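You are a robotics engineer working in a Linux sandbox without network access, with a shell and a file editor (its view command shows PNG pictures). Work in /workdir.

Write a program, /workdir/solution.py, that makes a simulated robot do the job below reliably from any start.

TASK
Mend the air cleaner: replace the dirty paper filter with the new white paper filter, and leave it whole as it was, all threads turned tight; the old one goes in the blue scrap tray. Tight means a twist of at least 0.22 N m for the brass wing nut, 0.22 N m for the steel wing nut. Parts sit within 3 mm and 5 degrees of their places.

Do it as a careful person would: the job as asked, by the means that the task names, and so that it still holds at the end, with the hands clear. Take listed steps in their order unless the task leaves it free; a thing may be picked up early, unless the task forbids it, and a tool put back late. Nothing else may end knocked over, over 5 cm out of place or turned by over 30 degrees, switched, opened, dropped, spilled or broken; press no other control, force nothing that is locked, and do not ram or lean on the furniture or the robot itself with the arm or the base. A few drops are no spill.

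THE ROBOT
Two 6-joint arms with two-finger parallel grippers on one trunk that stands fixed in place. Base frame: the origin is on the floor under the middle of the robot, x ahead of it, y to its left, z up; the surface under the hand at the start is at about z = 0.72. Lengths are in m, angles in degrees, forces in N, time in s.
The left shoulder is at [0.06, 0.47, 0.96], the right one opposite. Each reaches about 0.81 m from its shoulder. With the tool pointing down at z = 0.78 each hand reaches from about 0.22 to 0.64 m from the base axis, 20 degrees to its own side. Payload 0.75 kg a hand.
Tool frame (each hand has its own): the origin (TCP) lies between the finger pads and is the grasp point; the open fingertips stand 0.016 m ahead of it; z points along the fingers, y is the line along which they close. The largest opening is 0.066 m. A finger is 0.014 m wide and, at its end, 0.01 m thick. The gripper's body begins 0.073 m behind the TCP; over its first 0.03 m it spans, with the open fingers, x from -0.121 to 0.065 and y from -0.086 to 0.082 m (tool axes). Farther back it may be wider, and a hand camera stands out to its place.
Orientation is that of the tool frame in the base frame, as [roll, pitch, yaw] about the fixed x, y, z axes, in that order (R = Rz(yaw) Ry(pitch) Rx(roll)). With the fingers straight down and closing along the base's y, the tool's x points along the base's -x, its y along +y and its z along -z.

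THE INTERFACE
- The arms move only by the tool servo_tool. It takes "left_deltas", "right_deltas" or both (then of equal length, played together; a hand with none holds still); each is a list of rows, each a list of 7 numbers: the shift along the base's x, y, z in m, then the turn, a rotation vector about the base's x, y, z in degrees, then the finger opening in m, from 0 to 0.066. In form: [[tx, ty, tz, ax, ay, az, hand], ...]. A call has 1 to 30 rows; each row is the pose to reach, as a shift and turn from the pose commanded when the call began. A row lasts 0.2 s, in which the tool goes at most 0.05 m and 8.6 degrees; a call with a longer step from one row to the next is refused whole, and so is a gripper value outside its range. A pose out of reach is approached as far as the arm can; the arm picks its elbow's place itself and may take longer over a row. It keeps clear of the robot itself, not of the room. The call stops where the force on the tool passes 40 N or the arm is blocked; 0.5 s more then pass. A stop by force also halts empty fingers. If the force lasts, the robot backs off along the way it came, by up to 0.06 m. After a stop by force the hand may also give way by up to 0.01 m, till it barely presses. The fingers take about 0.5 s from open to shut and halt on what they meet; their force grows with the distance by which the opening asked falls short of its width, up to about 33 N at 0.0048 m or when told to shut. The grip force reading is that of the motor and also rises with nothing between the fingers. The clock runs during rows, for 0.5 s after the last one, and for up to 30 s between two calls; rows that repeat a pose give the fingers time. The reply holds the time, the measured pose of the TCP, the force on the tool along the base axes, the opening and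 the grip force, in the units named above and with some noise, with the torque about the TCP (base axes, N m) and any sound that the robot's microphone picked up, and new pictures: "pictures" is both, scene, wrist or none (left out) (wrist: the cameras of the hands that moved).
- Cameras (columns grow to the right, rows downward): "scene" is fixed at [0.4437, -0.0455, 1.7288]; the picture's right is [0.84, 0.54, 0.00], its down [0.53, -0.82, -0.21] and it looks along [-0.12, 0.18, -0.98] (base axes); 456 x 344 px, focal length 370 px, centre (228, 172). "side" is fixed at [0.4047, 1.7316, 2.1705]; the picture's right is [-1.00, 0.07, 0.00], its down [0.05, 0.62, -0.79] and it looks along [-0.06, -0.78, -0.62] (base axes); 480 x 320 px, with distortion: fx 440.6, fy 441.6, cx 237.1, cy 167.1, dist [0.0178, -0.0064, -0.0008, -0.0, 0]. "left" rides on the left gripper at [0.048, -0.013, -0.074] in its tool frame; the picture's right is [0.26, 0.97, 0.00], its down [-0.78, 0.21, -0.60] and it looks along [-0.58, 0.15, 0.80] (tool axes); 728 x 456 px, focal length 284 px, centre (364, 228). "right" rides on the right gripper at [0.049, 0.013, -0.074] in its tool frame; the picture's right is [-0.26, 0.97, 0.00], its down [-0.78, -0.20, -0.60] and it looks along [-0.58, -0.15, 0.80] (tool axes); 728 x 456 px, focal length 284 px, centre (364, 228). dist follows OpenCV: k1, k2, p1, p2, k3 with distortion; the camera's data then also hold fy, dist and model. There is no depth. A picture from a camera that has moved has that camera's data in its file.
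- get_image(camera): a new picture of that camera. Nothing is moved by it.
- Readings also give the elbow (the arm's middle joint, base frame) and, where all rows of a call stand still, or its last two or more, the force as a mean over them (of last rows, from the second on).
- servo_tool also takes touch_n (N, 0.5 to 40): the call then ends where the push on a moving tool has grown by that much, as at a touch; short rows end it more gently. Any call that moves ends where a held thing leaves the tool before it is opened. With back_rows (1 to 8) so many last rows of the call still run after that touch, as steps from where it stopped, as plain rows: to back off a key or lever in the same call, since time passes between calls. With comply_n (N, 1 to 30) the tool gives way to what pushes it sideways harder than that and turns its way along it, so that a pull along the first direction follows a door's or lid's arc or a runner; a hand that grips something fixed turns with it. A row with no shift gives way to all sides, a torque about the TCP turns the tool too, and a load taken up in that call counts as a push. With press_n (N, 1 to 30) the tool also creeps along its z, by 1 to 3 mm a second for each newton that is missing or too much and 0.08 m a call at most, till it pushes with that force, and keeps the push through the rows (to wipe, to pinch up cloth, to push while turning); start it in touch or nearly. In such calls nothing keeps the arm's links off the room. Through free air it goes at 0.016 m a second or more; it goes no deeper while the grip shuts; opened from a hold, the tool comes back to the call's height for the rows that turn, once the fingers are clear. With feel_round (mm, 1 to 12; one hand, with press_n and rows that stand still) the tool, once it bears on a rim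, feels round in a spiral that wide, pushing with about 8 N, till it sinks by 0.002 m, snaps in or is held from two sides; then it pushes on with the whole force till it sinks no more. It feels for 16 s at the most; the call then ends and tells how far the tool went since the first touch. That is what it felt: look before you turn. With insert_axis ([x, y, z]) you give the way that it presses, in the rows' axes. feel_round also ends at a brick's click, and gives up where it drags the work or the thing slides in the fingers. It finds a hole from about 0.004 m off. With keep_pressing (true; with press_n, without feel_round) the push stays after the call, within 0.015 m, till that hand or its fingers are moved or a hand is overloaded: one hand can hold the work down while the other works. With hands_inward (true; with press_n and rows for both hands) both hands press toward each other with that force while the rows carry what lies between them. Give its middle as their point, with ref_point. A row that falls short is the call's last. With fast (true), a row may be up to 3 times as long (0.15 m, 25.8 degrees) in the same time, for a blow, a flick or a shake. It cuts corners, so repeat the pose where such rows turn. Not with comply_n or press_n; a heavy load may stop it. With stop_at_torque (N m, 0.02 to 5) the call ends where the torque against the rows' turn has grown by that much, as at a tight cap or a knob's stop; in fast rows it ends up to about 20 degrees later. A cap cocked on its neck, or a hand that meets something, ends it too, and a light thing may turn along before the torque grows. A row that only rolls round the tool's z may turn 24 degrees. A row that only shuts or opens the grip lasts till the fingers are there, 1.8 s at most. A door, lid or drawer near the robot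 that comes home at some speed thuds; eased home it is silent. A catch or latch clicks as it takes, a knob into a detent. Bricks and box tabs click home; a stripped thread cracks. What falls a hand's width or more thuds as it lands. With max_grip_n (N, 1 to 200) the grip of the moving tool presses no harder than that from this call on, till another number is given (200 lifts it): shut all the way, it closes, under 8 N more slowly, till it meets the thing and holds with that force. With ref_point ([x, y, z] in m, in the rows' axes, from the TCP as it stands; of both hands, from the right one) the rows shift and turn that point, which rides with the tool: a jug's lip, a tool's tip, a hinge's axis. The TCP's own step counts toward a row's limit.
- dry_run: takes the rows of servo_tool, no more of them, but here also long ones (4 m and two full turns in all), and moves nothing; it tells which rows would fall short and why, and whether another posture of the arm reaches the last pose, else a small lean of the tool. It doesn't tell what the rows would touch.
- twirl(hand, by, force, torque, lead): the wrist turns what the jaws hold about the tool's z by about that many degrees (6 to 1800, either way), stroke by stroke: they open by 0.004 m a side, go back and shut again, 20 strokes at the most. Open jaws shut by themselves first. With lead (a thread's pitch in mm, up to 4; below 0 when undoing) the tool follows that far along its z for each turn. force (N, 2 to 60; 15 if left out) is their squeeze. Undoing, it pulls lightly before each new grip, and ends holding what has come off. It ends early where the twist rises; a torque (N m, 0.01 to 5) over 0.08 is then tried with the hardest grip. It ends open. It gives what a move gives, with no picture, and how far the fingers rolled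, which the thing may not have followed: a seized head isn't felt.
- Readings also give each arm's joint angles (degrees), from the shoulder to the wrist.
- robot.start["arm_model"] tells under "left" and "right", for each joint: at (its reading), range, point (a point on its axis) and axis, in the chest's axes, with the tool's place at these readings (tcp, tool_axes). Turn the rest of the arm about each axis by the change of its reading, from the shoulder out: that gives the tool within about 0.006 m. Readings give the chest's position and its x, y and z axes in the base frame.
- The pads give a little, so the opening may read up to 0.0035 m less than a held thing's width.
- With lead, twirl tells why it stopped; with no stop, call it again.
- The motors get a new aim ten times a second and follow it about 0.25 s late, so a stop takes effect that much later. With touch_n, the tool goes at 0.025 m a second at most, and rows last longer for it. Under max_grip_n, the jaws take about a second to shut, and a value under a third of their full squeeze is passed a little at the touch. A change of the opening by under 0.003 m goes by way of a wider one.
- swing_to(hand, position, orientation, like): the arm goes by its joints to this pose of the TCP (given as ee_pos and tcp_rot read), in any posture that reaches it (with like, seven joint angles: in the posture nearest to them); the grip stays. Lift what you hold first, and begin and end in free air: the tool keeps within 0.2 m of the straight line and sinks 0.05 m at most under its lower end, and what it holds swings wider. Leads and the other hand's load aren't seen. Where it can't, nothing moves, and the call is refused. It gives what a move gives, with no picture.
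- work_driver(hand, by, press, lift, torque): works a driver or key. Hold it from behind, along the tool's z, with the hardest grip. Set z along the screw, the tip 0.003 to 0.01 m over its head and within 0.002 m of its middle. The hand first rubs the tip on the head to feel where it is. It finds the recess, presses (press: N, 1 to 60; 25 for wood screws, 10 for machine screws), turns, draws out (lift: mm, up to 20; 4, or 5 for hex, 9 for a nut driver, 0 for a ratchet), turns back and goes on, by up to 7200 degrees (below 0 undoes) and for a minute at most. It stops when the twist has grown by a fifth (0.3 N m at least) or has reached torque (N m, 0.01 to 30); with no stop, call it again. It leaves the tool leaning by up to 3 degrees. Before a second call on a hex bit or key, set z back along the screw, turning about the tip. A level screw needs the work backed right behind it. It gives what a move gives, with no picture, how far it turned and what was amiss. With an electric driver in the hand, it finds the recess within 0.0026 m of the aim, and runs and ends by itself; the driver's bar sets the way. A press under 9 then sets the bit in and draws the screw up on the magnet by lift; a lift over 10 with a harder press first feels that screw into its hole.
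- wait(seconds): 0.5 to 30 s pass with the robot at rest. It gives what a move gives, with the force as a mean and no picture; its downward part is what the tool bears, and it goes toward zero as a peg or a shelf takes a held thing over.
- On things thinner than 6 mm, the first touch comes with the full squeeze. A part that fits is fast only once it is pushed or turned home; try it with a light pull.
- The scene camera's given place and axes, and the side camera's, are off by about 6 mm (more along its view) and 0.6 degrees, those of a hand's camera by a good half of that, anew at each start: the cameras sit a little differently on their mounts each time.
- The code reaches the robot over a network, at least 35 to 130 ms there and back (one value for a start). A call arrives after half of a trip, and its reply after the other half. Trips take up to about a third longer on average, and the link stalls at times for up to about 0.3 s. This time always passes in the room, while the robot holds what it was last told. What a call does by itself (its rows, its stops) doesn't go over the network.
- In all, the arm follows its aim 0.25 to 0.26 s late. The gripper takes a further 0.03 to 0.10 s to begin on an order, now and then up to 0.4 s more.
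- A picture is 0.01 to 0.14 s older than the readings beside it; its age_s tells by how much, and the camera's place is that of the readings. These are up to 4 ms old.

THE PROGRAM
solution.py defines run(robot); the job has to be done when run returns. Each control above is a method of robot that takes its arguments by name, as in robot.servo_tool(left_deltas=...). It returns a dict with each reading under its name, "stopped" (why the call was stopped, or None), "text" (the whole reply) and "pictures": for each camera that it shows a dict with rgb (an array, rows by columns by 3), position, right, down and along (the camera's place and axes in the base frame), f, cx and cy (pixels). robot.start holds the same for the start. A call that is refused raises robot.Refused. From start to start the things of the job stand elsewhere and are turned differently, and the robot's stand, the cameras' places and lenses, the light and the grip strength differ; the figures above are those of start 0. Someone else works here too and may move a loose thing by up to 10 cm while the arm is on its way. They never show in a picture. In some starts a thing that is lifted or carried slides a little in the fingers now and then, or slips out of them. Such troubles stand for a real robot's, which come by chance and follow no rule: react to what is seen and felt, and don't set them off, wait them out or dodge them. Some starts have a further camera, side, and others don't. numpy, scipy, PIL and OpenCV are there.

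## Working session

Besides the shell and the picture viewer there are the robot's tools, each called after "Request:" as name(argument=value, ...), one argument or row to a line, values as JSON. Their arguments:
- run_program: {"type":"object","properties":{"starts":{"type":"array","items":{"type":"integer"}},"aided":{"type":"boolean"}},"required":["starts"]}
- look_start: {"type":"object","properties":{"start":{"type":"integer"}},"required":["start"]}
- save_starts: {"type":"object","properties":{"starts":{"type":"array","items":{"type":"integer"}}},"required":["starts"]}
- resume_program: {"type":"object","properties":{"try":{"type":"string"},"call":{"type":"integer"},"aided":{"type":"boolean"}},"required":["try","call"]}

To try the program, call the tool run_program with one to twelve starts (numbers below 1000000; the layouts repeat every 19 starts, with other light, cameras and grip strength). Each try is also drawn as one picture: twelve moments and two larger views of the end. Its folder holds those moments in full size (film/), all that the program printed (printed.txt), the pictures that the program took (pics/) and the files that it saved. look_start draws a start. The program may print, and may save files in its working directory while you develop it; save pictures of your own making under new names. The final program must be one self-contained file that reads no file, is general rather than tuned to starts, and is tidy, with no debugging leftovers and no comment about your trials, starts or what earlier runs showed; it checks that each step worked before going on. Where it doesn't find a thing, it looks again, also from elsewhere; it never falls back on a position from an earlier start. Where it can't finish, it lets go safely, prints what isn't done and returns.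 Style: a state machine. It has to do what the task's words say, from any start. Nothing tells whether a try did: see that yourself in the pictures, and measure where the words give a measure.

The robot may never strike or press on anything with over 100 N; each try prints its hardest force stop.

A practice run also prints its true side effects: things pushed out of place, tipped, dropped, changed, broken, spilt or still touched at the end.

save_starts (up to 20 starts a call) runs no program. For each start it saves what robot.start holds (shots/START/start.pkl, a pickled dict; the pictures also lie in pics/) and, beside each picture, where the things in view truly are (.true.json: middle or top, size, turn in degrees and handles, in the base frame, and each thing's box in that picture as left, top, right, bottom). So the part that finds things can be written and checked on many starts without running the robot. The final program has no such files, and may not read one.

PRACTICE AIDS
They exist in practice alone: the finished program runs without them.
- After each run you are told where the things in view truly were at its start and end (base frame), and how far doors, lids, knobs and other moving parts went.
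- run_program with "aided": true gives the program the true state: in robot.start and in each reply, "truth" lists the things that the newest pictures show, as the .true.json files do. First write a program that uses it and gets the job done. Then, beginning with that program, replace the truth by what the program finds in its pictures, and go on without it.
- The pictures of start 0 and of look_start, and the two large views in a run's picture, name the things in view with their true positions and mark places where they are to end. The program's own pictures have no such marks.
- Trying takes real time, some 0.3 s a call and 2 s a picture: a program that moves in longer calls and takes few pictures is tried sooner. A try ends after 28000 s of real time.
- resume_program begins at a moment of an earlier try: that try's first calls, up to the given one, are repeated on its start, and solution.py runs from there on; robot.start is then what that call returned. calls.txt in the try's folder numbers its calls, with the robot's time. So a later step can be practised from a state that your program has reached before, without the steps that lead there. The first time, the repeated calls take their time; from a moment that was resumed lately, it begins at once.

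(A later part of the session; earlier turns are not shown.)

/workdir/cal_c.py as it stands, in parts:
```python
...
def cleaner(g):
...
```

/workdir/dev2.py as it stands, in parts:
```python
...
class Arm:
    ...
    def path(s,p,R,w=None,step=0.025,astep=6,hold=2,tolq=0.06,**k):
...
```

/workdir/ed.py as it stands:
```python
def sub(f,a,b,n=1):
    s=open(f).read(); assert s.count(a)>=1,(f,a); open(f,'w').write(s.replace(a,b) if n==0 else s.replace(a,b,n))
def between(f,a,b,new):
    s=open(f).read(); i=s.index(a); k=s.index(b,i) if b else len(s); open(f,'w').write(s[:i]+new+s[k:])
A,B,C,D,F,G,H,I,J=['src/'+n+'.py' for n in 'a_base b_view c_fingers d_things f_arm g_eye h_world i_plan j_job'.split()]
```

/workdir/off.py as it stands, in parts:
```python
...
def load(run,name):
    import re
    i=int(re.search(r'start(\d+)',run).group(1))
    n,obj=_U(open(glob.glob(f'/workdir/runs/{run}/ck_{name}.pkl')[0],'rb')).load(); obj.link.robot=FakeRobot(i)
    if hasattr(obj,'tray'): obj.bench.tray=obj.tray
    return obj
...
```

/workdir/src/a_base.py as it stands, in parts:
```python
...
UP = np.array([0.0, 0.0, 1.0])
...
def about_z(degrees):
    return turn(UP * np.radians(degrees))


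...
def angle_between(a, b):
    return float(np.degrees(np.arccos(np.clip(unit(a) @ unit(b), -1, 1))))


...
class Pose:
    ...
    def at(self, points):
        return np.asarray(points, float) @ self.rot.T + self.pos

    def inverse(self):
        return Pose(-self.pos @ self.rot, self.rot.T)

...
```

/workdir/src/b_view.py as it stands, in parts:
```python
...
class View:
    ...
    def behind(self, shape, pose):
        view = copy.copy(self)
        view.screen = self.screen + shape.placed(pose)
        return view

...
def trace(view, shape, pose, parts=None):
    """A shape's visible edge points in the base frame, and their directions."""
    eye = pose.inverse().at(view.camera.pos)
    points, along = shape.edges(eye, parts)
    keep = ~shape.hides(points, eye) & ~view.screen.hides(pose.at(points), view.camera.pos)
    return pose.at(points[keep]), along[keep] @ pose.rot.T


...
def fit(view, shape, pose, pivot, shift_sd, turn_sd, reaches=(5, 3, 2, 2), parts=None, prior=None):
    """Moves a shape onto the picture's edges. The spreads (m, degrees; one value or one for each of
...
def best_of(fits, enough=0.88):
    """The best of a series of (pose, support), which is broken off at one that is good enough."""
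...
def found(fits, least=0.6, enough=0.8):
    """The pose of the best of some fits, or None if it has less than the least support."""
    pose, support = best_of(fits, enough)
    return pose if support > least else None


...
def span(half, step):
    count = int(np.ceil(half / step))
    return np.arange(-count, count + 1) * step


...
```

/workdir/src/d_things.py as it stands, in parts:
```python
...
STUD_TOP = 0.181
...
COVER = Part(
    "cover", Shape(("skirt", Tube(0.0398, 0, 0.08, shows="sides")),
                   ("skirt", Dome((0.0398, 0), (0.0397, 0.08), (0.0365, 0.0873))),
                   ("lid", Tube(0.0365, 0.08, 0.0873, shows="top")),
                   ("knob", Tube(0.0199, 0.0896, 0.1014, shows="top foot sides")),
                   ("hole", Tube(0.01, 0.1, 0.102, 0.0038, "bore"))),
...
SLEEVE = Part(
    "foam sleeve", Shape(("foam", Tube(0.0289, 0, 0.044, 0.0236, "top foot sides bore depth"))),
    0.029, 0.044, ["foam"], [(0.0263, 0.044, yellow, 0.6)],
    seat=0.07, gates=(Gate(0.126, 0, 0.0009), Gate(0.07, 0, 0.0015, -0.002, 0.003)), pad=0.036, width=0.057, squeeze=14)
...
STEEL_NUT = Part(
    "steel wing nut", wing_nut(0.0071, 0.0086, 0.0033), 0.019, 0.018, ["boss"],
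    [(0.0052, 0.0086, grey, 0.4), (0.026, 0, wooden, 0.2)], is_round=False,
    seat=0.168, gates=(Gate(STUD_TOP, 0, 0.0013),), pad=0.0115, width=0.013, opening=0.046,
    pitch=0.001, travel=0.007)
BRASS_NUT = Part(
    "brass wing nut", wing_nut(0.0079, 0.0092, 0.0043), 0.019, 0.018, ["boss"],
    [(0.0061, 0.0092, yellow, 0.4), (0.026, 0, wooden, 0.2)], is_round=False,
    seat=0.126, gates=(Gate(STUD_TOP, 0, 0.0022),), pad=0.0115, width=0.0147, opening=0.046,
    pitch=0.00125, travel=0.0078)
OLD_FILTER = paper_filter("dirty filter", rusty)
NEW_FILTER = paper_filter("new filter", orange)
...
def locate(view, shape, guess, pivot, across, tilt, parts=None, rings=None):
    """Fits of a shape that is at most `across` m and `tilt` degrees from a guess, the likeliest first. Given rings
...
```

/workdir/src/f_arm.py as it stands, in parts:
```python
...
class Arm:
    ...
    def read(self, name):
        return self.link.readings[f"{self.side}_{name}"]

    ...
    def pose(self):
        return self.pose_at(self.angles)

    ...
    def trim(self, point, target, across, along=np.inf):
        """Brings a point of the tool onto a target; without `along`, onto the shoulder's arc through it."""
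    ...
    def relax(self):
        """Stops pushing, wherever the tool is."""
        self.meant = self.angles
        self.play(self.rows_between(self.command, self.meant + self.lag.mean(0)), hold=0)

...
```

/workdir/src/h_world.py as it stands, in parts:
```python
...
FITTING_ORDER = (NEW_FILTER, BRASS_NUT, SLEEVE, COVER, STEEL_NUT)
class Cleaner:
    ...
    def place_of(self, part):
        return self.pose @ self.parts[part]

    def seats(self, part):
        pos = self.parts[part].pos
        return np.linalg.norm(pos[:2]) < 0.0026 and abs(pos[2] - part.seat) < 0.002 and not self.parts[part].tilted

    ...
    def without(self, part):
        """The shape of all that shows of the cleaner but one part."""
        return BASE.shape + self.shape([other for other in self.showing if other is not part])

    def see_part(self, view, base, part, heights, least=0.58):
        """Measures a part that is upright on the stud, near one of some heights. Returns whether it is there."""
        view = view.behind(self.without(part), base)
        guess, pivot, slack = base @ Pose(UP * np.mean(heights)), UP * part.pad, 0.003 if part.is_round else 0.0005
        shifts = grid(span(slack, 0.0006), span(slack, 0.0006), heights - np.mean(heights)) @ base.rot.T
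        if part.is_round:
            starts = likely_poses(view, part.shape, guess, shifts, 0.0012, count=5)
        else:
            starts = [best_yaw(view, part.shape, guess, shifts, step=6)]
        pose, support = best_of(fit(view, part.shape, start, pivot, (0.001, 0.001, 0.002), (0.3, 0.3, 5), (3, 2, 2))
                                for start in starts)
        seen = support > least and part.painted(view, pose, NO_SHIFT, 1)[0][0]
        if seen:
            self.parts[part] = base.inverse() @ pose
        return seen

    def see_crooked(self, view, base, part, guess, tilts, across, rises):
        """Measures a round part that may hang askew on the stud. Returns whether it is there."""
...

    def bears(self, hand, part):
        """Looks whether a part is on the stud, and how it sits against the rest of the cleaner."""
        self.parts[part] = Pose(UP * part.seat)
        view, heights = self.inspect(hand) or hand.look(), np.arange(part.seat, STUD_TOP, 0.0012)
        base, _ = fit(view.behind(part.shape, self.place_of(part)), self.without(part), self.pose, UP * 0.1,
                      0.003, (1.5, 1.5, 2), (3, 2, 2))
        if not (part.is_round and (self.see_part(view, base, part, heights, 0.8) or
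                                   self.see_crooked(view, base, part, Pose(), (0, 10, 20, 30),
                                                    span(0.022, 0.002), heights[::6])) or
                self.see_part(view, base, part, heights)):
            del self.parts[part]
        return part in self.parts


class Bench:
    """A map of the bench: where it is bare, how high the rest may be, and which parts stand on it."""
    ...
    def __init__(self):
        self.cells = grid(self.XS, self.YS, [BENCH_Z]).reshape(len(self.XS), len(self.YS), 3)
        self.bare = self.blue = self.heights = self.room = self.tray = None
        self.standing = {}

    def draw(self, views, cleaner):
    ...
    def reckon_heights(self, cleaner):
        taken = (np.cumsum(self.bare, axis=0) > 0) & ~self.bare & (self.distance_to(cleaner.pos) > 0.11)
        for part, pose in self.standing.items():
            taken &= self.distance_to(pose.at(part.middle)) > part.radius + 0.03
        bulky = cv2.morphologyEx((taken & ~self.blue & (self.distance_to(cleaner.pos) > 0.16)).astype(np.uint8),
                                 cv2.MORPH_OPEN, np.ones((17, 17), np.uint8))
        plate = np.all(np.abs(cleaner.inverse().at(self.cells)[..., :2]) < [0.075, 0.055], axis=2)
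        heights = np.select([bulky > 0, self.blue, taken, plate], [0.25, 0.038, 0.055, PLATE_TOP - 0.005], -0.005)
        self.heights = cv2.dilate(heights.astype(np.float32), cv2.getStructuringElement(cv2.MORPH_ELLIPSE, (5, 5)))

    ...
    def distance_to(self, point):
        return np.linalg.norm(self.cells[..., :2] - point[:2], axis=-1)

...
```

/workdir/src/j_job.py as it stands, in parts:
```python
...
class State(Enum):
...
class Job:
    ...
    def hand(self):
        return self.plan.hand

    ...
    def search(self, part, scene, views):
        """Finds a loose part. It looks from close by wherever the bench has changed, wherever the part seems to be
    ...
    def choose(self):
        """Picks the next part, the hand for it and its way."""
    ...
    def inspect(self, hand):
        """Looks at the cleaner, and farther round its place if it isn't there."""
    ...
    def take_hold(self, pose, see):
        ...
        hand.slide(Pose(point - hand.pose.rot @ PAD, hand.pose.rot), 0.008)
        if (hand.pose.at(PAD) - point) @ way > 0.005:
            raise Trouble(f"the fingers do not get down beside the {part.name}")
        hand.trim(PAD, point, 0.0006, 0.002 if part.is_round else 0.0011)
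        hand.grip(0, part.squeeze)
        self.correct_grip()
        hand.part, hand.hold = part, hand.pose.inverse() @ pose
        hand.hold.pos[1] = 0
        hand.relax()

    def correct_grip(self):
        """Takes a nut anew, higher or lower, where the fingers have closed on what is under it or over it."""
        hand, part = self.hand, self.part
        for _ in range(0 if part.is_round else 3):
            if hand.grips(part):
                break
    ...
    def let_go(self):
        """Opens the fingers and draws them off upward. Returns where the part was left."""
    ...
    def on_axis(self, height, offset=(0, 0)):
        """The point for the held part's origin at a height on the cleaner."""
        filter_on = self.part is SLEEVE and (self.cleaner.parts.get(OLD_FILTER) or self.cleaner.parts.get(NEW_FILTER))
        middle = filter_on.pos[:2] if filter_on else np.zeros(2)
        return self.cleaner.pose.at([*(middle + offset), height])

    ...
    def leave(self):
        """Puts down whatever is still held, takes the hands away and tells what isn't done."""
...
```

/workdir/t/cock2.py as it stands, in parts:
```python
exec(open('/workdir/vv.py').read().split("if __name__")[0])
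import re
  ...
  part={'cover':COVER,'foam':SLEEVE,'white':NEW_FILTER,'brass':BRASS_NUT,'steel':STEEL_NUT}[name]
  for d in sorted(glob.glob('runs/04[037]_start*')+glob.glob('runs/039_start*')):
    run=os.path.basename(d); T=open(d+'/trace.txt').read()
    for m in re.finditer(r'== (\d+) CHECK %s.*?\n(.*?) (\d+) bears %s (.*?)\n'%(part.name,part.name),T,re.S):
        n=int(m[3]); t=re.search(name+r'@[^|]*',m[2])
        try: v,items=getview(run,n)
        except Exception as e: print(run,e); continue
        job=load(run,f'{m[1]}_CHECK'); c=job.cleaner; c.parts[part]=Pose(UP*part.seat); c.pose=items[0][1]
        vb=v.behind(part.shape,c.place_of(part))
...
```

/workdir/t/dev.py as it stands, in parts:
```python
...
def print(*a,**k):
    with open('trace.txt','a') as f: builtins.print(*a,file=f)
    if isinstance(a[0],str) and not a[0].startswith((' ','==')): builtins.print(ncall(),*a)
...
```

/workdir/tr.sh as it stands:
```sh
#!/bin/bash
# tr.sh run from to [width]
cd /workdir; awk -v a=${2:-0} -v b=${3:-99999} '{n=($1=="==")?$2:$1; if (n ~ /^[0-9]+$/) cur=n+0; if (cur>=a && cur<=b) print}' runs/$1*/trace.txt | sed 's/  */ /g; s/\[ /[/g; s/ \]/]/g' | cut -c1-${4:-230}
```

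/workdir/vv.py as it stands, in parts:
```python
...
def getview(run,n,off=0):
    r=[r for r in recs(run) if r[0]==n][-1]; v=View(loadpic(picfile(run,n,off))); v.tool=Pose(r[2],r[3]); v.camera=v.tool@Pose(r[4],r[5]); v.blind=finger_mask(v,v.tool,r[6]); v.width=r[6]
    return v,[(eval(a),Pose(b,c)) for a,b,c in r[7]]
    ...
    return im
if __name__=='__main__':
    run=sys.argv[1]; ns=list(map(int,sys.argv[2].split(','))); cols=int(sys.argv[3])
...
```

```bash
cd /workdir; python3 - <<'E'
from ed import *
sub(H,"abs(pos[2] - part.seat) < 0.002 and not","abs(pos[2] - part.seat) < 0.0017 and not")
sub(H,'''    def see_part(self, view, base, part, heights, least=0.58):
        """Measures a part that is upright on the stud, near one of some heights. Returns whether it is there."""''',
'''    def see_part(self, view, base, part, heights, least=0.58, tilt=0.3):
        """Measures a part that is nearly upright on the stud, near one of some heights. Returns whether it is there."""''')
sub(H,'''        pose, support = best_of(fit(view, part.shape, start, pivot, (0.001, 0.001, 0.002), (0.3, 0.3, 5), (3, 2, 2))
                                for start in starts)''','''        pose, support = best_of(fit(view, part.shape, start, pivot, (0.001, 0.001, 0.002), (tilt, tilt, 5),
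                                    (4, 3, 2, 2) if tilt > 1 else (3, 2, 2)) for start in starts)''')
between(H,"    def bears(",'''            del self.parts[part]''','''    def bears(self, hand, part):
        """Looks whether a part is on the stud, and how it sits against the rest of the cleaner. The cover may be
        cocked on the flange's rim."""
        self.parts[part] = Pose(UP * part.seat)
        view, heights = self.inspect(hand) or hand.look(), np.arange(part.seat, STUD_TOP, 0.0012)
        past, rest = view.behind(part.shape, self.place_of(part)), self.without(part)
        base, support = fit(past, rest, self.pose, UP * 0.1, 0.003, (1.5, 1.5, 2), (3, 2, 2))
        base = found(locate(past, rest, self.pose, UP * 0.06, 0.005, 3), support + 0.03, 0.95) or base
        if not (part.is_round and (self.see_part(view, base, part, heights, 0.8, 2.5 if part is COVER else 0.3) or
                                   self.see_crooked(view, base, part, Pose(), (0, 10, 20, 30),
                                                    span(0.022, 0.002), heights[::6])) or
                self.see_part(view, base, part, heights)):
''')
# bulky things are told from the first map
sub(H,"self.bare = self.blue = self.heights = self.room = self.tray = None\n","self.bare = self.blue = self.heights = self.room = self.tray = None\n        self.bulky = True\n")
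sub(H,'''        bulky = cv2.morphologyEx((taken & ~self.blue & (self.distance_to(cleaner.pos) > 0.16)).astype(np.uint8),
                                 cv2.MORPH_OPEN, np.ones((17, 17), np.uint8))
''','''        clutter = self.bulky & taken & ~self.blue & (self.distance_to(cleaner.pos) > 0.16)
        self.bulky = cv2.morphologyEx(clutter.astype(np.uint8), cv2.MORPH_OPEN, np.ones((17, 17), np.uint8)) > 0
''')
sub(H,"np.select([bulky > 0,","np.select([self.bulky,")
# sleeve centred on the stud's axis
sub(J,'''        """The point for the held part's origin at a height on the cleaner."""
''','''        """The point for the held part's origin at a height on the cleaner. The sleeve follows the filter till it is
        on its seat."""
''')
sub(J,"middle = filter_on.pos[:2] if filter_on else np.zeros(2)","middle = filter_on.pos[:2] if filter_on and height > SLEEVE.seat else np.zeros(2)")
sub(J,'''            hand.relax()
            return State.TIGHTEN
        self.let_go()
''','''            hand.relax()
            return State.TIGHTEN
        if part is SLEEVE:
            hand.relax()
            hand.trim(hand.hold.pos, self.cleaner.pose.at(UP * self.height), 0.0007)
        self.let_go()
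''')
E
echo "Bench.bulky=True" >> devh.py
cat > t/cock3.py <<'E'
exec(open('/workdir/vv.py').read().split("if __name__")[0])
import re
class FH:
    def __init__(s,v): s.v=v
    def look(s): return s.v
for name in sys.argv[1:]:
  part={'cover':COVER,'foam':SLEEVE,'white':NEW_FILTER,'brass':BRASS_NUT,'steel':STEEL_NUT}[name]; R=[]
  for d in sorted(glob.glob('runs/04[037]_start*')+glob.glob('runs/039_start*')):
    run=os.path.basename(d); T=open(d+'/trace.txt').read()
    for m in re.finditer(r'== (\d+) CHECK %s.*?\n(.*?) (\d+) bears %s (.*?)\n'%(part.name,part.name),T,re.S):
        n=int(m[3]); t=re.search(name+r'@[^|]*',m[2])
        try: v,items=getview(run,n)
        except Exception as e: print(run,e); continue
        job=load(run,f'{m[1]}_CHECK'); c=job.cleaner; c.pose=items[0][1]
        for p,P in items[1:]:
            if p in c.parts: c.parts[p]=c.pose.inverse()@P
        c.inspect=lambda h: None
        ok=c.bears(FH(v),part); pos=(c.parts[part].pos*1000-UP*part.seat*1000).round(1) if ok else None
        if not ok or not c.seats(part) or abs(pos[2])>1.1 or not t or ' t0' not in t[0]: print(run[:4]+run[9:],re.sub(r'\s+',' ',m[4])[:27].ljust(27),ok,ok and c.seats(part),pos,ok and round(angle_between(c.parts[part].axis,UP),1),'|',t and t[0],flush=True)
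        else: R.append(pos)
  R=np.array(R); print(name,len(R),R.mean(0),R.std(0),np.hypot(*R.T[:2]).max())
E
python3 t/cock3.py cover brass foam > tmp/f1.txt & cd /workdir; python3 t/cock3.py white steel > tmp/f2.txt; wait; cat tmp/f1.txt tmp/f2.txt
```

```text
039_63 True [ 1. -0.1 2.8] 0.94 c0 True False [0.9 1.6 2.6] 1.7 | cover@[1 0] z68 t2 
040_87 True [-3.8 -2.3 2.5] 0.65 c True False [-3.7  1.1  3. ] 2.7 | cover@[0 2] z66 t3 
040_90 True [ 1. -1.2 4.3] c0.8    True False [ 0.6 -0.8  3.6] 0.3 | cover@[0 1] z67 t3 
047_160 True [-1.4 -0.7 1.5] 0.66 c True False [-2.7 -0.7  2.7] 2.1 | cover@[0 1] z67 t2 
047_165 True [-0.6 0.5 1.2] 0.88 c0 True True [-1.2  0.4  1.4] 0.4 | cover@[1 0] z66 t0 
cover 30 [ 0.0333 -0.2     0.39  ] [0.516  0.5007 0.335 ] 1.6401219466856725
brass 33 [-0.0697 -0.0091 -0.1091] [0.1425 0.09   0.3988] 0.41231056256176607
039_72 True [0. 2.9 0.3] 0.9 f0.93 True False [-0.   2.8  0.3] 0.1 | foam@[3 0] z70 t0 
047_157 True [2.1 2.1 0.4] 0.86 f0. True False [2.  2.  0.5] 0.1 | foam@[ 2 -2] z70 t0 
foam 33 [0.3667 0.5212 0.0485] [0.9578 0.8964 0.4135] 2.5179356624028344
039_57 False n0.57!                False False None False | white@[-1  2] z71 t4 
039_57 True [-2.6 -0.5 2.1]        True False [-8.5 -2.4  7.8] 8.7 | white@[-2  4] z70 t9 
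039_58 True [ 0.7 0.4 -1.2] 0.84 n True True [ 0.7  0.4 -1.2] 0.1 | white@[ 0 -1] z66 t0 
039_71 True [-2.6 -5. 9.8] n0.66   True False [-2.6 -5.   9.8] 0.4 | white@[-3  1] z70 t5 
039_74 True [-13.1 -2.6 11.1]      True False [-9.3  0.5  8.3] 8.6 | white@[0 5] z69 t9 
white 32 [ 0.0688 -0.0437 -0.6531] [0.5021 0.4962 0.2586] 1.16619037896906
040_89 True [-0.4 -1.3 1.6] 0.89 s True True [-0.4 -1.3  1.7] 0.0 | steel@[0 0] z168 t0 y-11.0 
043_39 True [-0.2 0.3 1.3] 0.94 s0 True True [-0.2  0.3  1.3] 0.0 | steel@[0 0] z168 t0 y67.0 
047_165 True [-0.6 0.1 3.3] 0.9 s0. True False [-0.6  0.1  3.3] 0.0 | steel@[0 0] z168 t0 y167.0 
steel 29 [-0.0931 -0.1207  0.2   ] [0.3921 0.3782 0.3957] 1.91049731745428
```

```bash
cd /workdir; for f in runs/0[34][0-9]_start*/printed.txt; do n=$(echo $f | cut -c6-8); [ $n -ge 31 ] && grep -H "moved\|not where\|left the tool\|slipped" $f; done | cut -c6-150
```

```text
031_start39/printed.txt:259 PICK_UP: the new filter is not where it was
031_start53/printed.txt:98 LIFT_OFF: the left arm stopped: stopped in row 2 (left hand): the held thing left the tool; the commanded pose is now 
034_start42/printed.txt:116 GRASP: the cleaner is not where it was
034_start42/printed.txt:130 SURVEY: the cleaner is not where it was
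034_start42/printed.txt:143 SURVEY: the cleaner is not where it was
034_start42/printed.txt:156 SURVEY: the cleaner is not where it was
034_start42/printed.txt:169 SURVEY: the cleaner is not where it was
034_start42/printed.txt:182 SURVEY: the cleaner is not where it was
034_start42/printed.txt:195 SURVEY: the cleaner is not where it was
039_start57/printed.txt:720 PICK_UP: the foam sleeve is not where it was
039_start58/printed.txt:319 PUT_ON: the left arm stopped: stopped in row 8 (left hand): the held thing left the tool; the commanded pose is now t
039_start58/printed.txt:554 PICK_UP: the left arm stopped: stopped in row 4 (left hand): the held thing left the tool; the commanded pose is now 
039_start63/printed.txt:544 PICK_UP: the cover is not where it was
039_start66/printed.txt:310 PICK_UP: the new filter is not where it was
039_start71/printed.txt:111 LIFT_OFF: the right arm stopped: stopped in row 2 (right hand): the held thing left the tool; the commanded pose is n
039_start71/printed.txt:332 LIFT_OFF: the dirty filter has slipped out of the fingers
039_start71/printed.txt:333 RECOVER: the right arm stopped: stopped in row 1 (right hand): the held thing left the tool; the commanded pose is no
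040_start94/printed.txt:338 PICK_UP: the new filter is not where it was
041_start39/printed.txt:236 PICK_UP: the cover is not where it was
041_start39/printed.txt:271 PICK_UP: the cover is not where it was
041_start39/printed.txt:305 PICK_UP: the cover is not where it was
041_start39/printed.txt:341 PICK_UP: the cover is not where it was
041_start39/printed.txt:375 PICK_UP: the cover is not where it was
041_start39/printed.txt:409 PICK_UP: the cover is not where it was
041_start39/printed.txt:444 PICK_UP: the cover is not where it was
041_start39/printed.txt:479 PICK_UP: the cover is not where it was
041_start39/printed.txt:513 PICK_UP: the cover is not where it was
043_start146/printed.txt:333 PUT_ON: the cleaner is not where it was
043_start146/printed.txt:336 PUT_ON: the cleaner is not where it was
043_start147/printed.txt:763 PICK_UP: the steel wing nut has been moved
043_start87/printed.txt:327 PICK_UP: the new filter has been moved
047_start152/printed.txt:661 PICK_UP: the steel wing nut is not where it was
047_start53/printed.txt:354 PUT_ON: the left arm stopped: stopped in row 10 (left hand): the held thing left the tool; the commanded pose is now 
047_start71/printed.txt:341 PUT_ON: the left arm stopped: stopped in row 8 (left hand): the held thing left the tool; the commanded pose is now t
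```

```bash
cd /workdir; timeout 550 python3 t/seq.py 0 047 043 040 039 2>&1 | sort -n | cut -c1-260
```

```text
0 start152 5s 10 st:l0>0.52,0.15 co:l20>0.63,0.22 fo:l20>0.52,0.30 br:l0>0.43,0.21 di:r28>T ne:l20>C br:l0>C fo:l20>C co:l20>C st:l0>C
1 start58 4s 10 st:l0>0.39,0.27 co:l20>0.51,0.31 fo:l20>0.40,-0.00 br:l0>0.40,0.15 di:l20>T ne:l20>C br:l0>C fo:l20>C co:l20>C st:l0>C
3 start79 7s 10 st:l0>0.30,0.25 co:l20>0.57,0.21 fo:l20>0.31,0.37 br:l0>0.43,0.06 di:r20>T ne:l20>C br:l0>C fo:l20>C co:l20>C st:l0>C
5 start157 4s 10 st:l0>0.48,0.25 co:l20>0.55,0.36 fo:l20>0.61,0.15 br:l0>0.49,0.13 di:l20>T ne:l20>C br:l0>C fo:l20>C co:l20>C st:l0>C
6 start139 8s 10 st:r0>0.54,-0.26 co:r20>0.64,-0.24 fo:r20>0.51,-0.35 br:r0>0.52,-0.15 di:r20>T ne:l28>C br:r0>C fo:r20>C co:r20>C st:r0>C
7 start83 8s 10 st:l0>0.51,0.21 co:l20>0.51,0.34 fo:l20>0.31,0.31 br:l0>0.49,0.10 di:r20>T ne:l20>C br:l0>C fo:l20>C co:l20>C st:l0>C
8 start160 5s 10 st:l0>0.43,0.22 co:l20>0.49,0.37 fo:l20>0.28,0.40 br:l0>0.43,0.04 di:l20>T ne:l20>C br:l0>C fo:l20>C co:l20>C st:l0>C
9 start142 7s 10 st:l0>0.51,0.30 co:l20>0.57,0.42 fo:l20>0.63,0.27 br:l0>0.54,0.19 di:l20>T ne:l20>C br:l0>C fo:l20>C co:l20>C st:l0>C
11 start87 5s 10 st:l0>0.45,0.21 co:l20>0.55,0.28 fo:l20>0.43,0.34 br:l0>0.49,0.10 di:r20>T ne:l20>C br:l0>C fo:l20>C co:l20>C st:l0>C
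13 start165 5s 10 st:r0>0.30,-0.05 co:l46>0.57,0.03 fo:r20>0.60,-0.33 br:r0>0.28,0.06 di:r20>T ne:l35>C br:r0>C fo:r20>C co:l46>C st:r0>C
14 start71 5s 10 st:r0>0.57,-0.33 co:r46>0.75,-0.27 fo:r20>0.37,0.09 br:r0>0.57,-0.20 di:r20>T ne:l35>C br:r0>C fo:r20>C co:r46>C st:r0>C
15 start53 4s 10 st:l0>0.39,0.24 co:l20>0.61,0.40 fo:l20>0.40,0.45 br:l0>0.57,0.22 di:l35>T ne:l20>C br:l0>C fo:l20>C co:l20>C st:l0>C
16 start92 9s 10 st:l0>0.30,0.21 co:l20>0.57,0.28 fo:l20>0.36,0.33 br:l0>0.49,0.10 di:r20>T ne:l20>C br:l0>C fo:l20>C co:l20>C st:l0>C
17 start150 6s 10 st:l-4>0.55,0.15 co:l20>0.55,0.31 fo:l20>0.42,0.34 br:l-4>0.45,0.16 di:r20>T ne:l20>C br:l-4>C fo:l20>C co:l20>C st:l-4>C
18 start94 9s 10 st:r0>0.54,-0.26 co:r20>0.51,-0.35 fo:r20>0.63,-0.20 br:r0>0.54,-0.15 di:r20>T ne:l28>C br:r0>C fo:r20>C co:r20>C st:r0>C
```

```bash
cd /workdir; for r in 031_start39:259 039_start57:720 039_start63:544 039_start66:310 040_start94:338 043_start147:763 043_start87:327 047_start152:661; do run=${r%:*}; n=${r#*:}; echo "$run: $(./tr.sh $run $((n-12)) $n | grep 'plan ' | tail -1 | cut -c1-90)"; ./tr.sh $run $n $((n+60)) | grep ' search ' | head -1 | cut -c1-200; done
```

```text
031_start39:  plan left lean 20 take 93 [0.2894 0.3272 0.72] leave 97 None
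039_start57:  plan left lean 20 take 96 [0.3422 0.2019 0.721] leave 104 None
 745 search foam sleeve (array([397.9, 261.8, 717.9]), array([-0., 0., 1.]), 0) T foam [398 264] z0 t0 | base [0.406, 0.049] y-90.0
039_start63:  plan right lean 20 take 178 [0.5527 -0.2601 0.7214] leave -155 None
 576 search cover (array([600.2, -209.3, 721.5]), array([-0., 0., 1.]), 0) T cover [598 -206] z0 t0 | base [0.406, -0.05] y-90.0
039_start66:  plan left lean 20 take 120 [0.3961 0.3467 0.7206] leave 112 None
 327 search new filter (array([417. , 281.5, 718.3]), array([0.01, -0. , 1.]), 0) T white [417 283] z0 t0 | base [0.405, 0.15] y-90.0
040_start94:  plan left lean 28 take 178 [0.5377 0.1141 0.7202] leave 99 None
 362 search new filter (array([483.8, 78.7, 717.7]), array([0.01, -0. , 1.]), 0) T white [479 76] z0 t0 | base [0.407, -0.049] y-90.0
043_start147:  plan right lean -2 take -74 [0.3208 0.0049 0.7223] leave 47 None
 798 search steel wing nut (array([473. , -75.7, 714.1]), array([-0., -0., 1.]), 17) T steel [543 12] z-5 t122 y32.0 | base [0.454, -0.051] y-86.0
043_start87:  plan left lean 20 take 102 [0.3287 0.2588 0.72] leave 100 None
 346 search new filter (array([278.1, 327.6, 717.2]), array([0. , 0.01, 1.]), 0) T white [270 325] z0 t0 | base [0.356, 0.049] y-90.0
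047_start152:  plan left lean 0 take 11 [0.523 0.1441 0.7215] leave -51 None
 678 search steel wing nut (array([499.8, 216.5, 706.4]), array([-0., -0., 1.]), 1) T steel [496 220] z0 t0 y-176.0 | base [0.405, 0.051] y-89.0
```

```bash
cd /workdir; cat > t/moved.py <<'E'
# offline: is there a plan after a parked part has been shifted?
exec(open('/workdir/off.py').read())
import time,re
rng=np.random.default_rng(0); seen=set(); half=int(sys.argv[1]); tot=Counter()
def step(j):
    s=j.choose(); p,part=j.plan,j.part
    if s is State.LEAVE: return None
    j.cleaner.parts.pop(part,None); j.bench.standing.pop(part,None)
    if p.leave.spot is None: j.cleaner.parts[part]=Pose(UP*part.seat); j.finished.add(part); w='C'
    else:
        j.bench.standing[part]=Pose(p.leave.spot,about_z(p.leave.heading)); w='b'
        if part is OLD_FILTER and np.linalg.norm(p.leave.spot-j.bench.tray.pos)<0.025: j.finished.add(part); w='T'
    return w
def snap(j): return dict(j.cleaner.parts),dict(j.bench.standing),set(j.finished),Counter(j.detours),j.part
def back(j,s): j.cleaner.parts,j.bench.standing,j.finished,j.detours,j.part=dict(s[0]),dict(s[1]),set(s[2]),Counter(s[3]),s[4]
for d in sorted(sum((glob.glob(f'/workdir/runs/{r}*') for r in ('047','043','040','039','034','031')),[]),reverse=True):
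    run=os.path.basename(d); lay=int(run.split('start')[1])%19
    if lay in seen or (lay%2!=half if len(sys.argv)<3 else str(lay) not in sys.argv[2:]): continue
    seen.add(lay)
    f=sorted(glob.glob(d+'/ck_*CHOOSE.pkl'),key=lambda s:int(s.split('ck_')[1].split('_')[0]))[0]
    j=load(run,f.split('ck_')[1][:-4]); j.bench.reckon_heights(j.cleaner.pose); j.surveyed=True; j.failed=State.SURVEY; j.detours=Counter(); j.bench.room = cv2.distanceTransform(np.pad(j.bench.bare, 1).astype(np.uint8), cv2.DIST_L2, 5)[1:-1, 1:-1] * 0.005
    if not hasattr(j,'finished'): continue
    while not j.fitting: step(j)
    out=[]
    for part in FITTING_ORDER:
        s0=snap(j); pose=j.bench.standing[part]; o=''
        for a in range(0,360,45):
            back(j,s0); p=pose.pos+about_z(a)[:,0]*0.08
            i,k=np.round((p[:2]-[Bench.XS[0],Bench.YS[0]])/0.005).astype(int)
            if i<0 or i>=len(Bench.XS) or j.bench.room[i,k]<part.radius+0.01 or any(np.linalg.norm(P.pos[:2]-p[:2])<q.radius+part.radius+0.015 for q,P in j.bench.standing.items() if q is not part): o+='.'; continue
            j.bench.standing[part]=Pose(p,about_z(rng.uniform(0,360))); r='L'
            for n in range(4):
                try: w=step(j)
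                except Trouble: r='X'; break
                if w=='C': r=str(n); break
            o+=r; tot[part.name,r]+=1
        back(j,s0); out.append(f'{part.name[:2]}({pose.pos[0]:.2f},{pose.pos[1]:.2f}) {o}')
        while part not in j.finished: step(j)
    print(lay,' '.join(out),flush=True)
print(sorted(tot.items()))
E
timeout 570 python3 t/moved.py 0 > tmp/f1.txt 2>&1 & cd /workdir; timeout 570 python3 t/moved.py 1 > tmp/f2.txt 2>&1; wait; cat tmp/f1.txt tmp/f2.txt
```

```text
14 ne(0.47,0.21) 00000000 br(0.57,-0.20) 121...01 fo(0.37,0.09) 000..... co(0.75,-0.27) ..10.... st(0.57,-0.33) 000.....
8 ne(0.32,0.28) 00...... br(0.43,0.04) ..0..X1L fo(0.28,0.40) 0000.... co(0.49,0.37) .00000.. st(0.43,0.22) 100.1.0.
0 ne(0.40,0.32) .00000.0 br(0.43,0.21) 1..00... fo(0.52,0.31) 0000.00. co(0.63,0.22) 00000.00 st(0.52,0.15) 1000..X1
6 ne(0.36,0.21) 000...00 br(0.52,-0.15) 11X..... fo(0.49,-0.36) 0...0... co(0.64,-0.24) 0000.... st(0.54,-0.26) 000...00
18 ne(0.54,0.11) ..000.0. br(0.54,-0.15) .XX..... fo(0.63,-0.20) 0000...1 co(0.51,-0.35) ........ st(0.54,-0.26) 000...00
16 ne(0.40,0.20) 00...... br(0.49,0.10) L00...1X fo(0.36,0.33) 00000000 co(0.57,0.28) .0000000 st(0.30,0.21) .00.....
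Traceback (most recent call last):
  File "/workdir/t/moved.py", line 26, in <module>
    s0=snap(j); pose=j.bench.standing[part]; o=''
                     ~~~~~~~~~~~~~~~~^^^^^^
KeyError: Part(name='brass wing nut', shape=<__main__.Shape object at 0x7f9e56622210>, radius=0.019, height=0.018, rings=['boss'], paints=[(0.0061, 0.0092, <function yellow at 0x7f9e566be7a0>, 0.4), (0.026, 0, <function wooden at 0x7f9e566be3e0>, 0.2)], is_round=False, seat=0.126, gates=(Gate(height=0.181, mouth=0, play=0.0022, beyond=-0.008, through=-0.003),), pad=0.0115, width=0.0147, opening=0.046, squeeze=200.0, pitch=0.00125, travel=0.0078)
1 ne(0.28,0.34) 000..... br(0.40,0.15) 01....00 fo(0.40,-0.00) 0000..00 co(0.51,0.31) 0000..00 st(0.39,0.27) 000...00
15 ne(0.44,0.33) 00..0..0 br(0.57,0.22) 10100.11 fo(0.40,0.45) 000..... co(0.61,0.40) 00000000 st(0.39,0.24) 0.0.....
13 ne(0.36,0.14) 00000.00 br(0.28,0.06) 1.1..... fo(0.60,-0.33) ........ co(0.57,0.03) 1000...0 st(0.30,-0.05) ..0X....
5 ne(0.35,0.32) 00000... br(0.49,0.13) .0....01 fo(0.61,0.15) 1000000X co(0.55,0.36) 00000.00 st(0.48,0.25) 0000..00
11 ne(0.33,0.26) 0.00..0. br(0.49,0.10) L0....11 fo(0.42,0.36) 00000.0. co(0.55,0.28) 00000.00 st(0.45,0.21) 000.0..0
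17 ne(0.34,0.23) 0.0...0. br(0.45,0.16) .10.0..0 fo(0.42,0.34) .0000.0. co(0.55,0.31) 00000000 st(0.55,0.15) 10000.11
9 ne(0.40,0.35) .00000.. br(0.54,0.19) X.....01 fo(0.64,0.25) 01X00000 co(0.58,0.40) 00000.00 st(0.51,0.30) 0000..10
7 ne(0.38,0.20) .00.0... br(0.49,0.10) 10.1..11 fo(0.31,0.31) 000..... co(0.51,0.34) 000000.0 st(0.51,0.21) 0000.000
3 ne(0.43,0.26) .000..0. br(0.43,0.06) 100..X11 fo(0.31,0.37) 0000.0.0 co(0.57,0.21) 000..000 st(0.30,0.25) .001....
[(('brass wing nut', '0'), 16), (('brass wing nut', '1'), 19), (('brass wing nut', 'L'), 1), (('brass wing nut', 'X'), 2), (('cover', '0'), 60), (('cover', '1'), 1), (('foam sleeve', '0'), 41), (('foam sleeve', '1'), 2), (('foam sleeve', 'X'), 2), (('new filter', '0'), 38), (('steel wing nut', '0'), 37), (('steel wing nut', '1'), 5), (('steel wing nut', 'X'), 1)]
```

```bash
cd /workdir; cat runs/047_start147/printed.txt; ./tr.sh 047_start147 0 9999 400 | grep -o "^== .*\|base \[.*" | awk '/^==/{s=$0; next} {if ($0!=p) print s" :: "$0; p=$0}' | cut -c1-120
```

```text
582 TIGHTEN: the fingers did not close on the brass wing nut as they should
967 the air cleaner is mended
== 0 SURVEY sim 0 real 0 :: base [0.455, -0.05] y-90.0
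== 66 LIFT_OFF steel wing nut sim 177 real 341 :: base [0.456, -0.05] y-90.0
== 250 LIFT_OFF brass wing nut sim 483 real 833 :: base [0.457, -0.049] y-90.0
== 585 SURVEY brass wing nut sim 1008 real 1680 :: base [0.442, -0.053] y-86.0
== 962 CHECK steel wing nut sim 1589 real 2714 :: base [0.44, -0.054] y-87.0
```

```bash
cd /workdir; ./tr.sh 047_start147 440 600 210 | grep -v "^ T" | cut -c1-170
```

```text
 441 slide True off [1.4 -0.5 0.6] F [-2.0, -1.7, 1.7] h 144.4
 445 slide False off [0.9 -0.1 6.1] F [2.0, 1.7, 9.2] h 132.9
== 446 TIGHTEN brass wing nut sim 744 real 1271
 447 turn False roll 89.6 tw 0.04 w 0.0149 at [0.1 -3.2 151.1] F [-2.7, -2.7, 1.8]
 449 turn False roll 89.3 tw 0.13 w 0.0149 at [-1.3 -1.7 151.9] F [-9.9, -7.3, 0.3]
 451 turn False roll 89.1 tw 0.18 w 0.015 at [-1.2 -1.5 151.6] F [4.6, 6.8, 2.9]
 453 turn False roll 89.2 tw 0.17 w 0.0151 at [-0.3 -2.6 151.1] F [-7.4, -7.1, 0.1]
 455 turn False roll 89.3 tw 0.16 w 0.0154 at [-0. -2.8 150.] F [-8.9, -8.5, 0.3]
 457 turn True roll 75.2 tw -0.06 w 0.0152 at [-0.1 -2.3 148.5] F [9.1, 11.2, 3.8]
 468 creep False idle 0.16 [(77.3, 0.06), (80.8, 0.18), (83.8, 0.11), (87.4, 0.16), (90.8, 0.16), (94.2, 0.11), (97.7, 0.17), (101.1, 0.1), (104.6, 0.11), (108.0, 0.13), 
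 470 grip (0.046,) w 0.0453 f 0.1
 480 trim 10 rounds left [2. 0.4 4.8]
 481 grip (0, 200.0) w 0.0155 f 30.9
 482 turn True roll 53.6 tw -0.03 w 0.0154 at [2.9 -1.6 148.] F [7.1, 9.4, 3.1]
 485 creep False idle 0.16 [(56.0, 0.08), (59.3, 0.07), (63.0, 0.09)]
 486 turn False roll 88.7 tw 0.19 w 0.0156 at [0.9 -3.3 148.] F [-12.1, -11.2, -2.9]
 488 turn False roll 88.9 tw 0.21 w 0.0155 at [-2.7 0.2 147.3] F [-11.2, -6.8, -0.5]
 490 turn True roll 57.3 tw -0.05 w 0.0152 at [-2.2 -0.4 147.2] F [13.1, 13.2, 6.0]
 493 creep False idle 0.17 [(59.2, 0.11), (62.6, 0.1), (66.3, 0.06)]
 494 turn False roll 88.4 tw 0.22 w 0.0152 at [-3.1 -1. 149.] F [-10.1, -9.1, 0.2]
 496 turn False roll 88.4 tw 0.23 w 0.0154 at [-1.7 -4.1 146.7] F [-6.9, -7.8, 0.2]
 498 grip (0.046,) w 0.0461 f 0.1
 508 trim 10 rounds left [6.4 3.5 0.4]
 509 grip (0, 200.0) w 0.0148 f 31.6
 510 turn True roll -15.0 tw 0.01 w 0.0054 at [-5.6 8.2 153.5] F [5.9, 7.2, 4.6]
 520 creep False idle 0.17 [(-12.5, 0.02), (-9.4, 0.09), (-5.4, 0.13), (-2.1, 0.08), (1.9, 0.11), (5.2, 0.1), (8.8, 0.02), (12.7, 0.03), (16.3, 0.08), (19.9, 0.06)]
 521 turn False roll 90.9 tw 0.22 w 0.004 at [-1.9 -4. 154.4] F [-18.9, -25.8, 0.2]
 523 grip (0.046,) w 0.0458 f 0.0
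 533 trim 10 rounds left [1.1 0.7 3.2]
 534 grip (0, 200.0) w 0.0136 f 31.4
 535 turn True roll -8.0 tw -0.07 w 0.0073 at [-7.4 3.7 152.3] F [1.7, 2.6, 1.1]
 544 creep False idle 0.18 [(-5.9, 0.15), (-3.1, 0.17), (0.4, 0.16), (3.6, 0.1), (7.5, 0.06), (11.3, 0.04), (15.2, 0.02), (18.3, 0.05), (22.5, 0.07)]
 545 turn False roll 90.4 tw 0.25 w 0.0076 at [-8.6 2.3 153.4] F [-12.9, -13.9, -3.6]
 547 grip (0.046,) w 0.0456 f 0.2
 557 trim 10 rounds left [1.4 0.5 17.6]
 558 grip (0, 200.0) w 0.0053 f 30.9
 559 grip (0.046,) w 0.0454 f 0.2
 569 trim 10 rounds left [8.7 38. 22.1]
 570 grip (0, 200.0) w 0.0 f 22.8
 571 grip (0.046,) w 0.0459 f 0.2
 581 trim 10 rounds left [0.2 0.7 9.5]
 582 grip (0, 200.0) w 0.0001 f 23.9
TIGHTEN: the fingers did not close on the brass wing nut as they should
== 582 RECOVER brass wing nut sim 1003 real 1676
 584 grip (0.046,) w 0.0461 f 0.0
== 585 SURVEY brass wing nut sim 1008 real 1680
 590 inspect None site [457.5 -49.6 721.4] y-87.9 sag [-2.5 0.7 0.] new f[0.4 0.7 64.5] brass[0. 0. 126.] 0.53 0.53 0.47 0.43 0.45 0.43 0.41 0.43 0.44
 591 bears brass wing nut False 0.4 b0.49!
 592 inspect None site [457.5 -49.6 721.4] y-87.9 sag [-2.5 0.7 0.] new f[0.4 0.7 64.5] 0.52 0.48 0.48 0.44 0.43 0.53 0.45 0.43 0.47
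 594 inspect ok site [435.9 -53.1 720.1] y-83.8 sag [-3.1 0.8 0.] new f[-0.8 0.3 63.8] 0.84 0.85 0.97 0.97 n0.89
 599 inspect ok site [434.9 -60.2 718.5] y-88.4 sag [-1.5 2.1 0.] new f[-0.4 -0.4 65.9] brass[-0.2 -0.1 126.5] 0.76 0.81 0.91 0.91 n0.97 b0.84
 599 bears brass wing nut True [-0.5 -0.3 1.] 0.9 b0.86
== 599 CHOOSE brass wing nut sim 1031 real 1722
 plan right lean 0 take 48 None leave 48 None
== 599 GRASP brass wing nut sim 1031 real 1722
```

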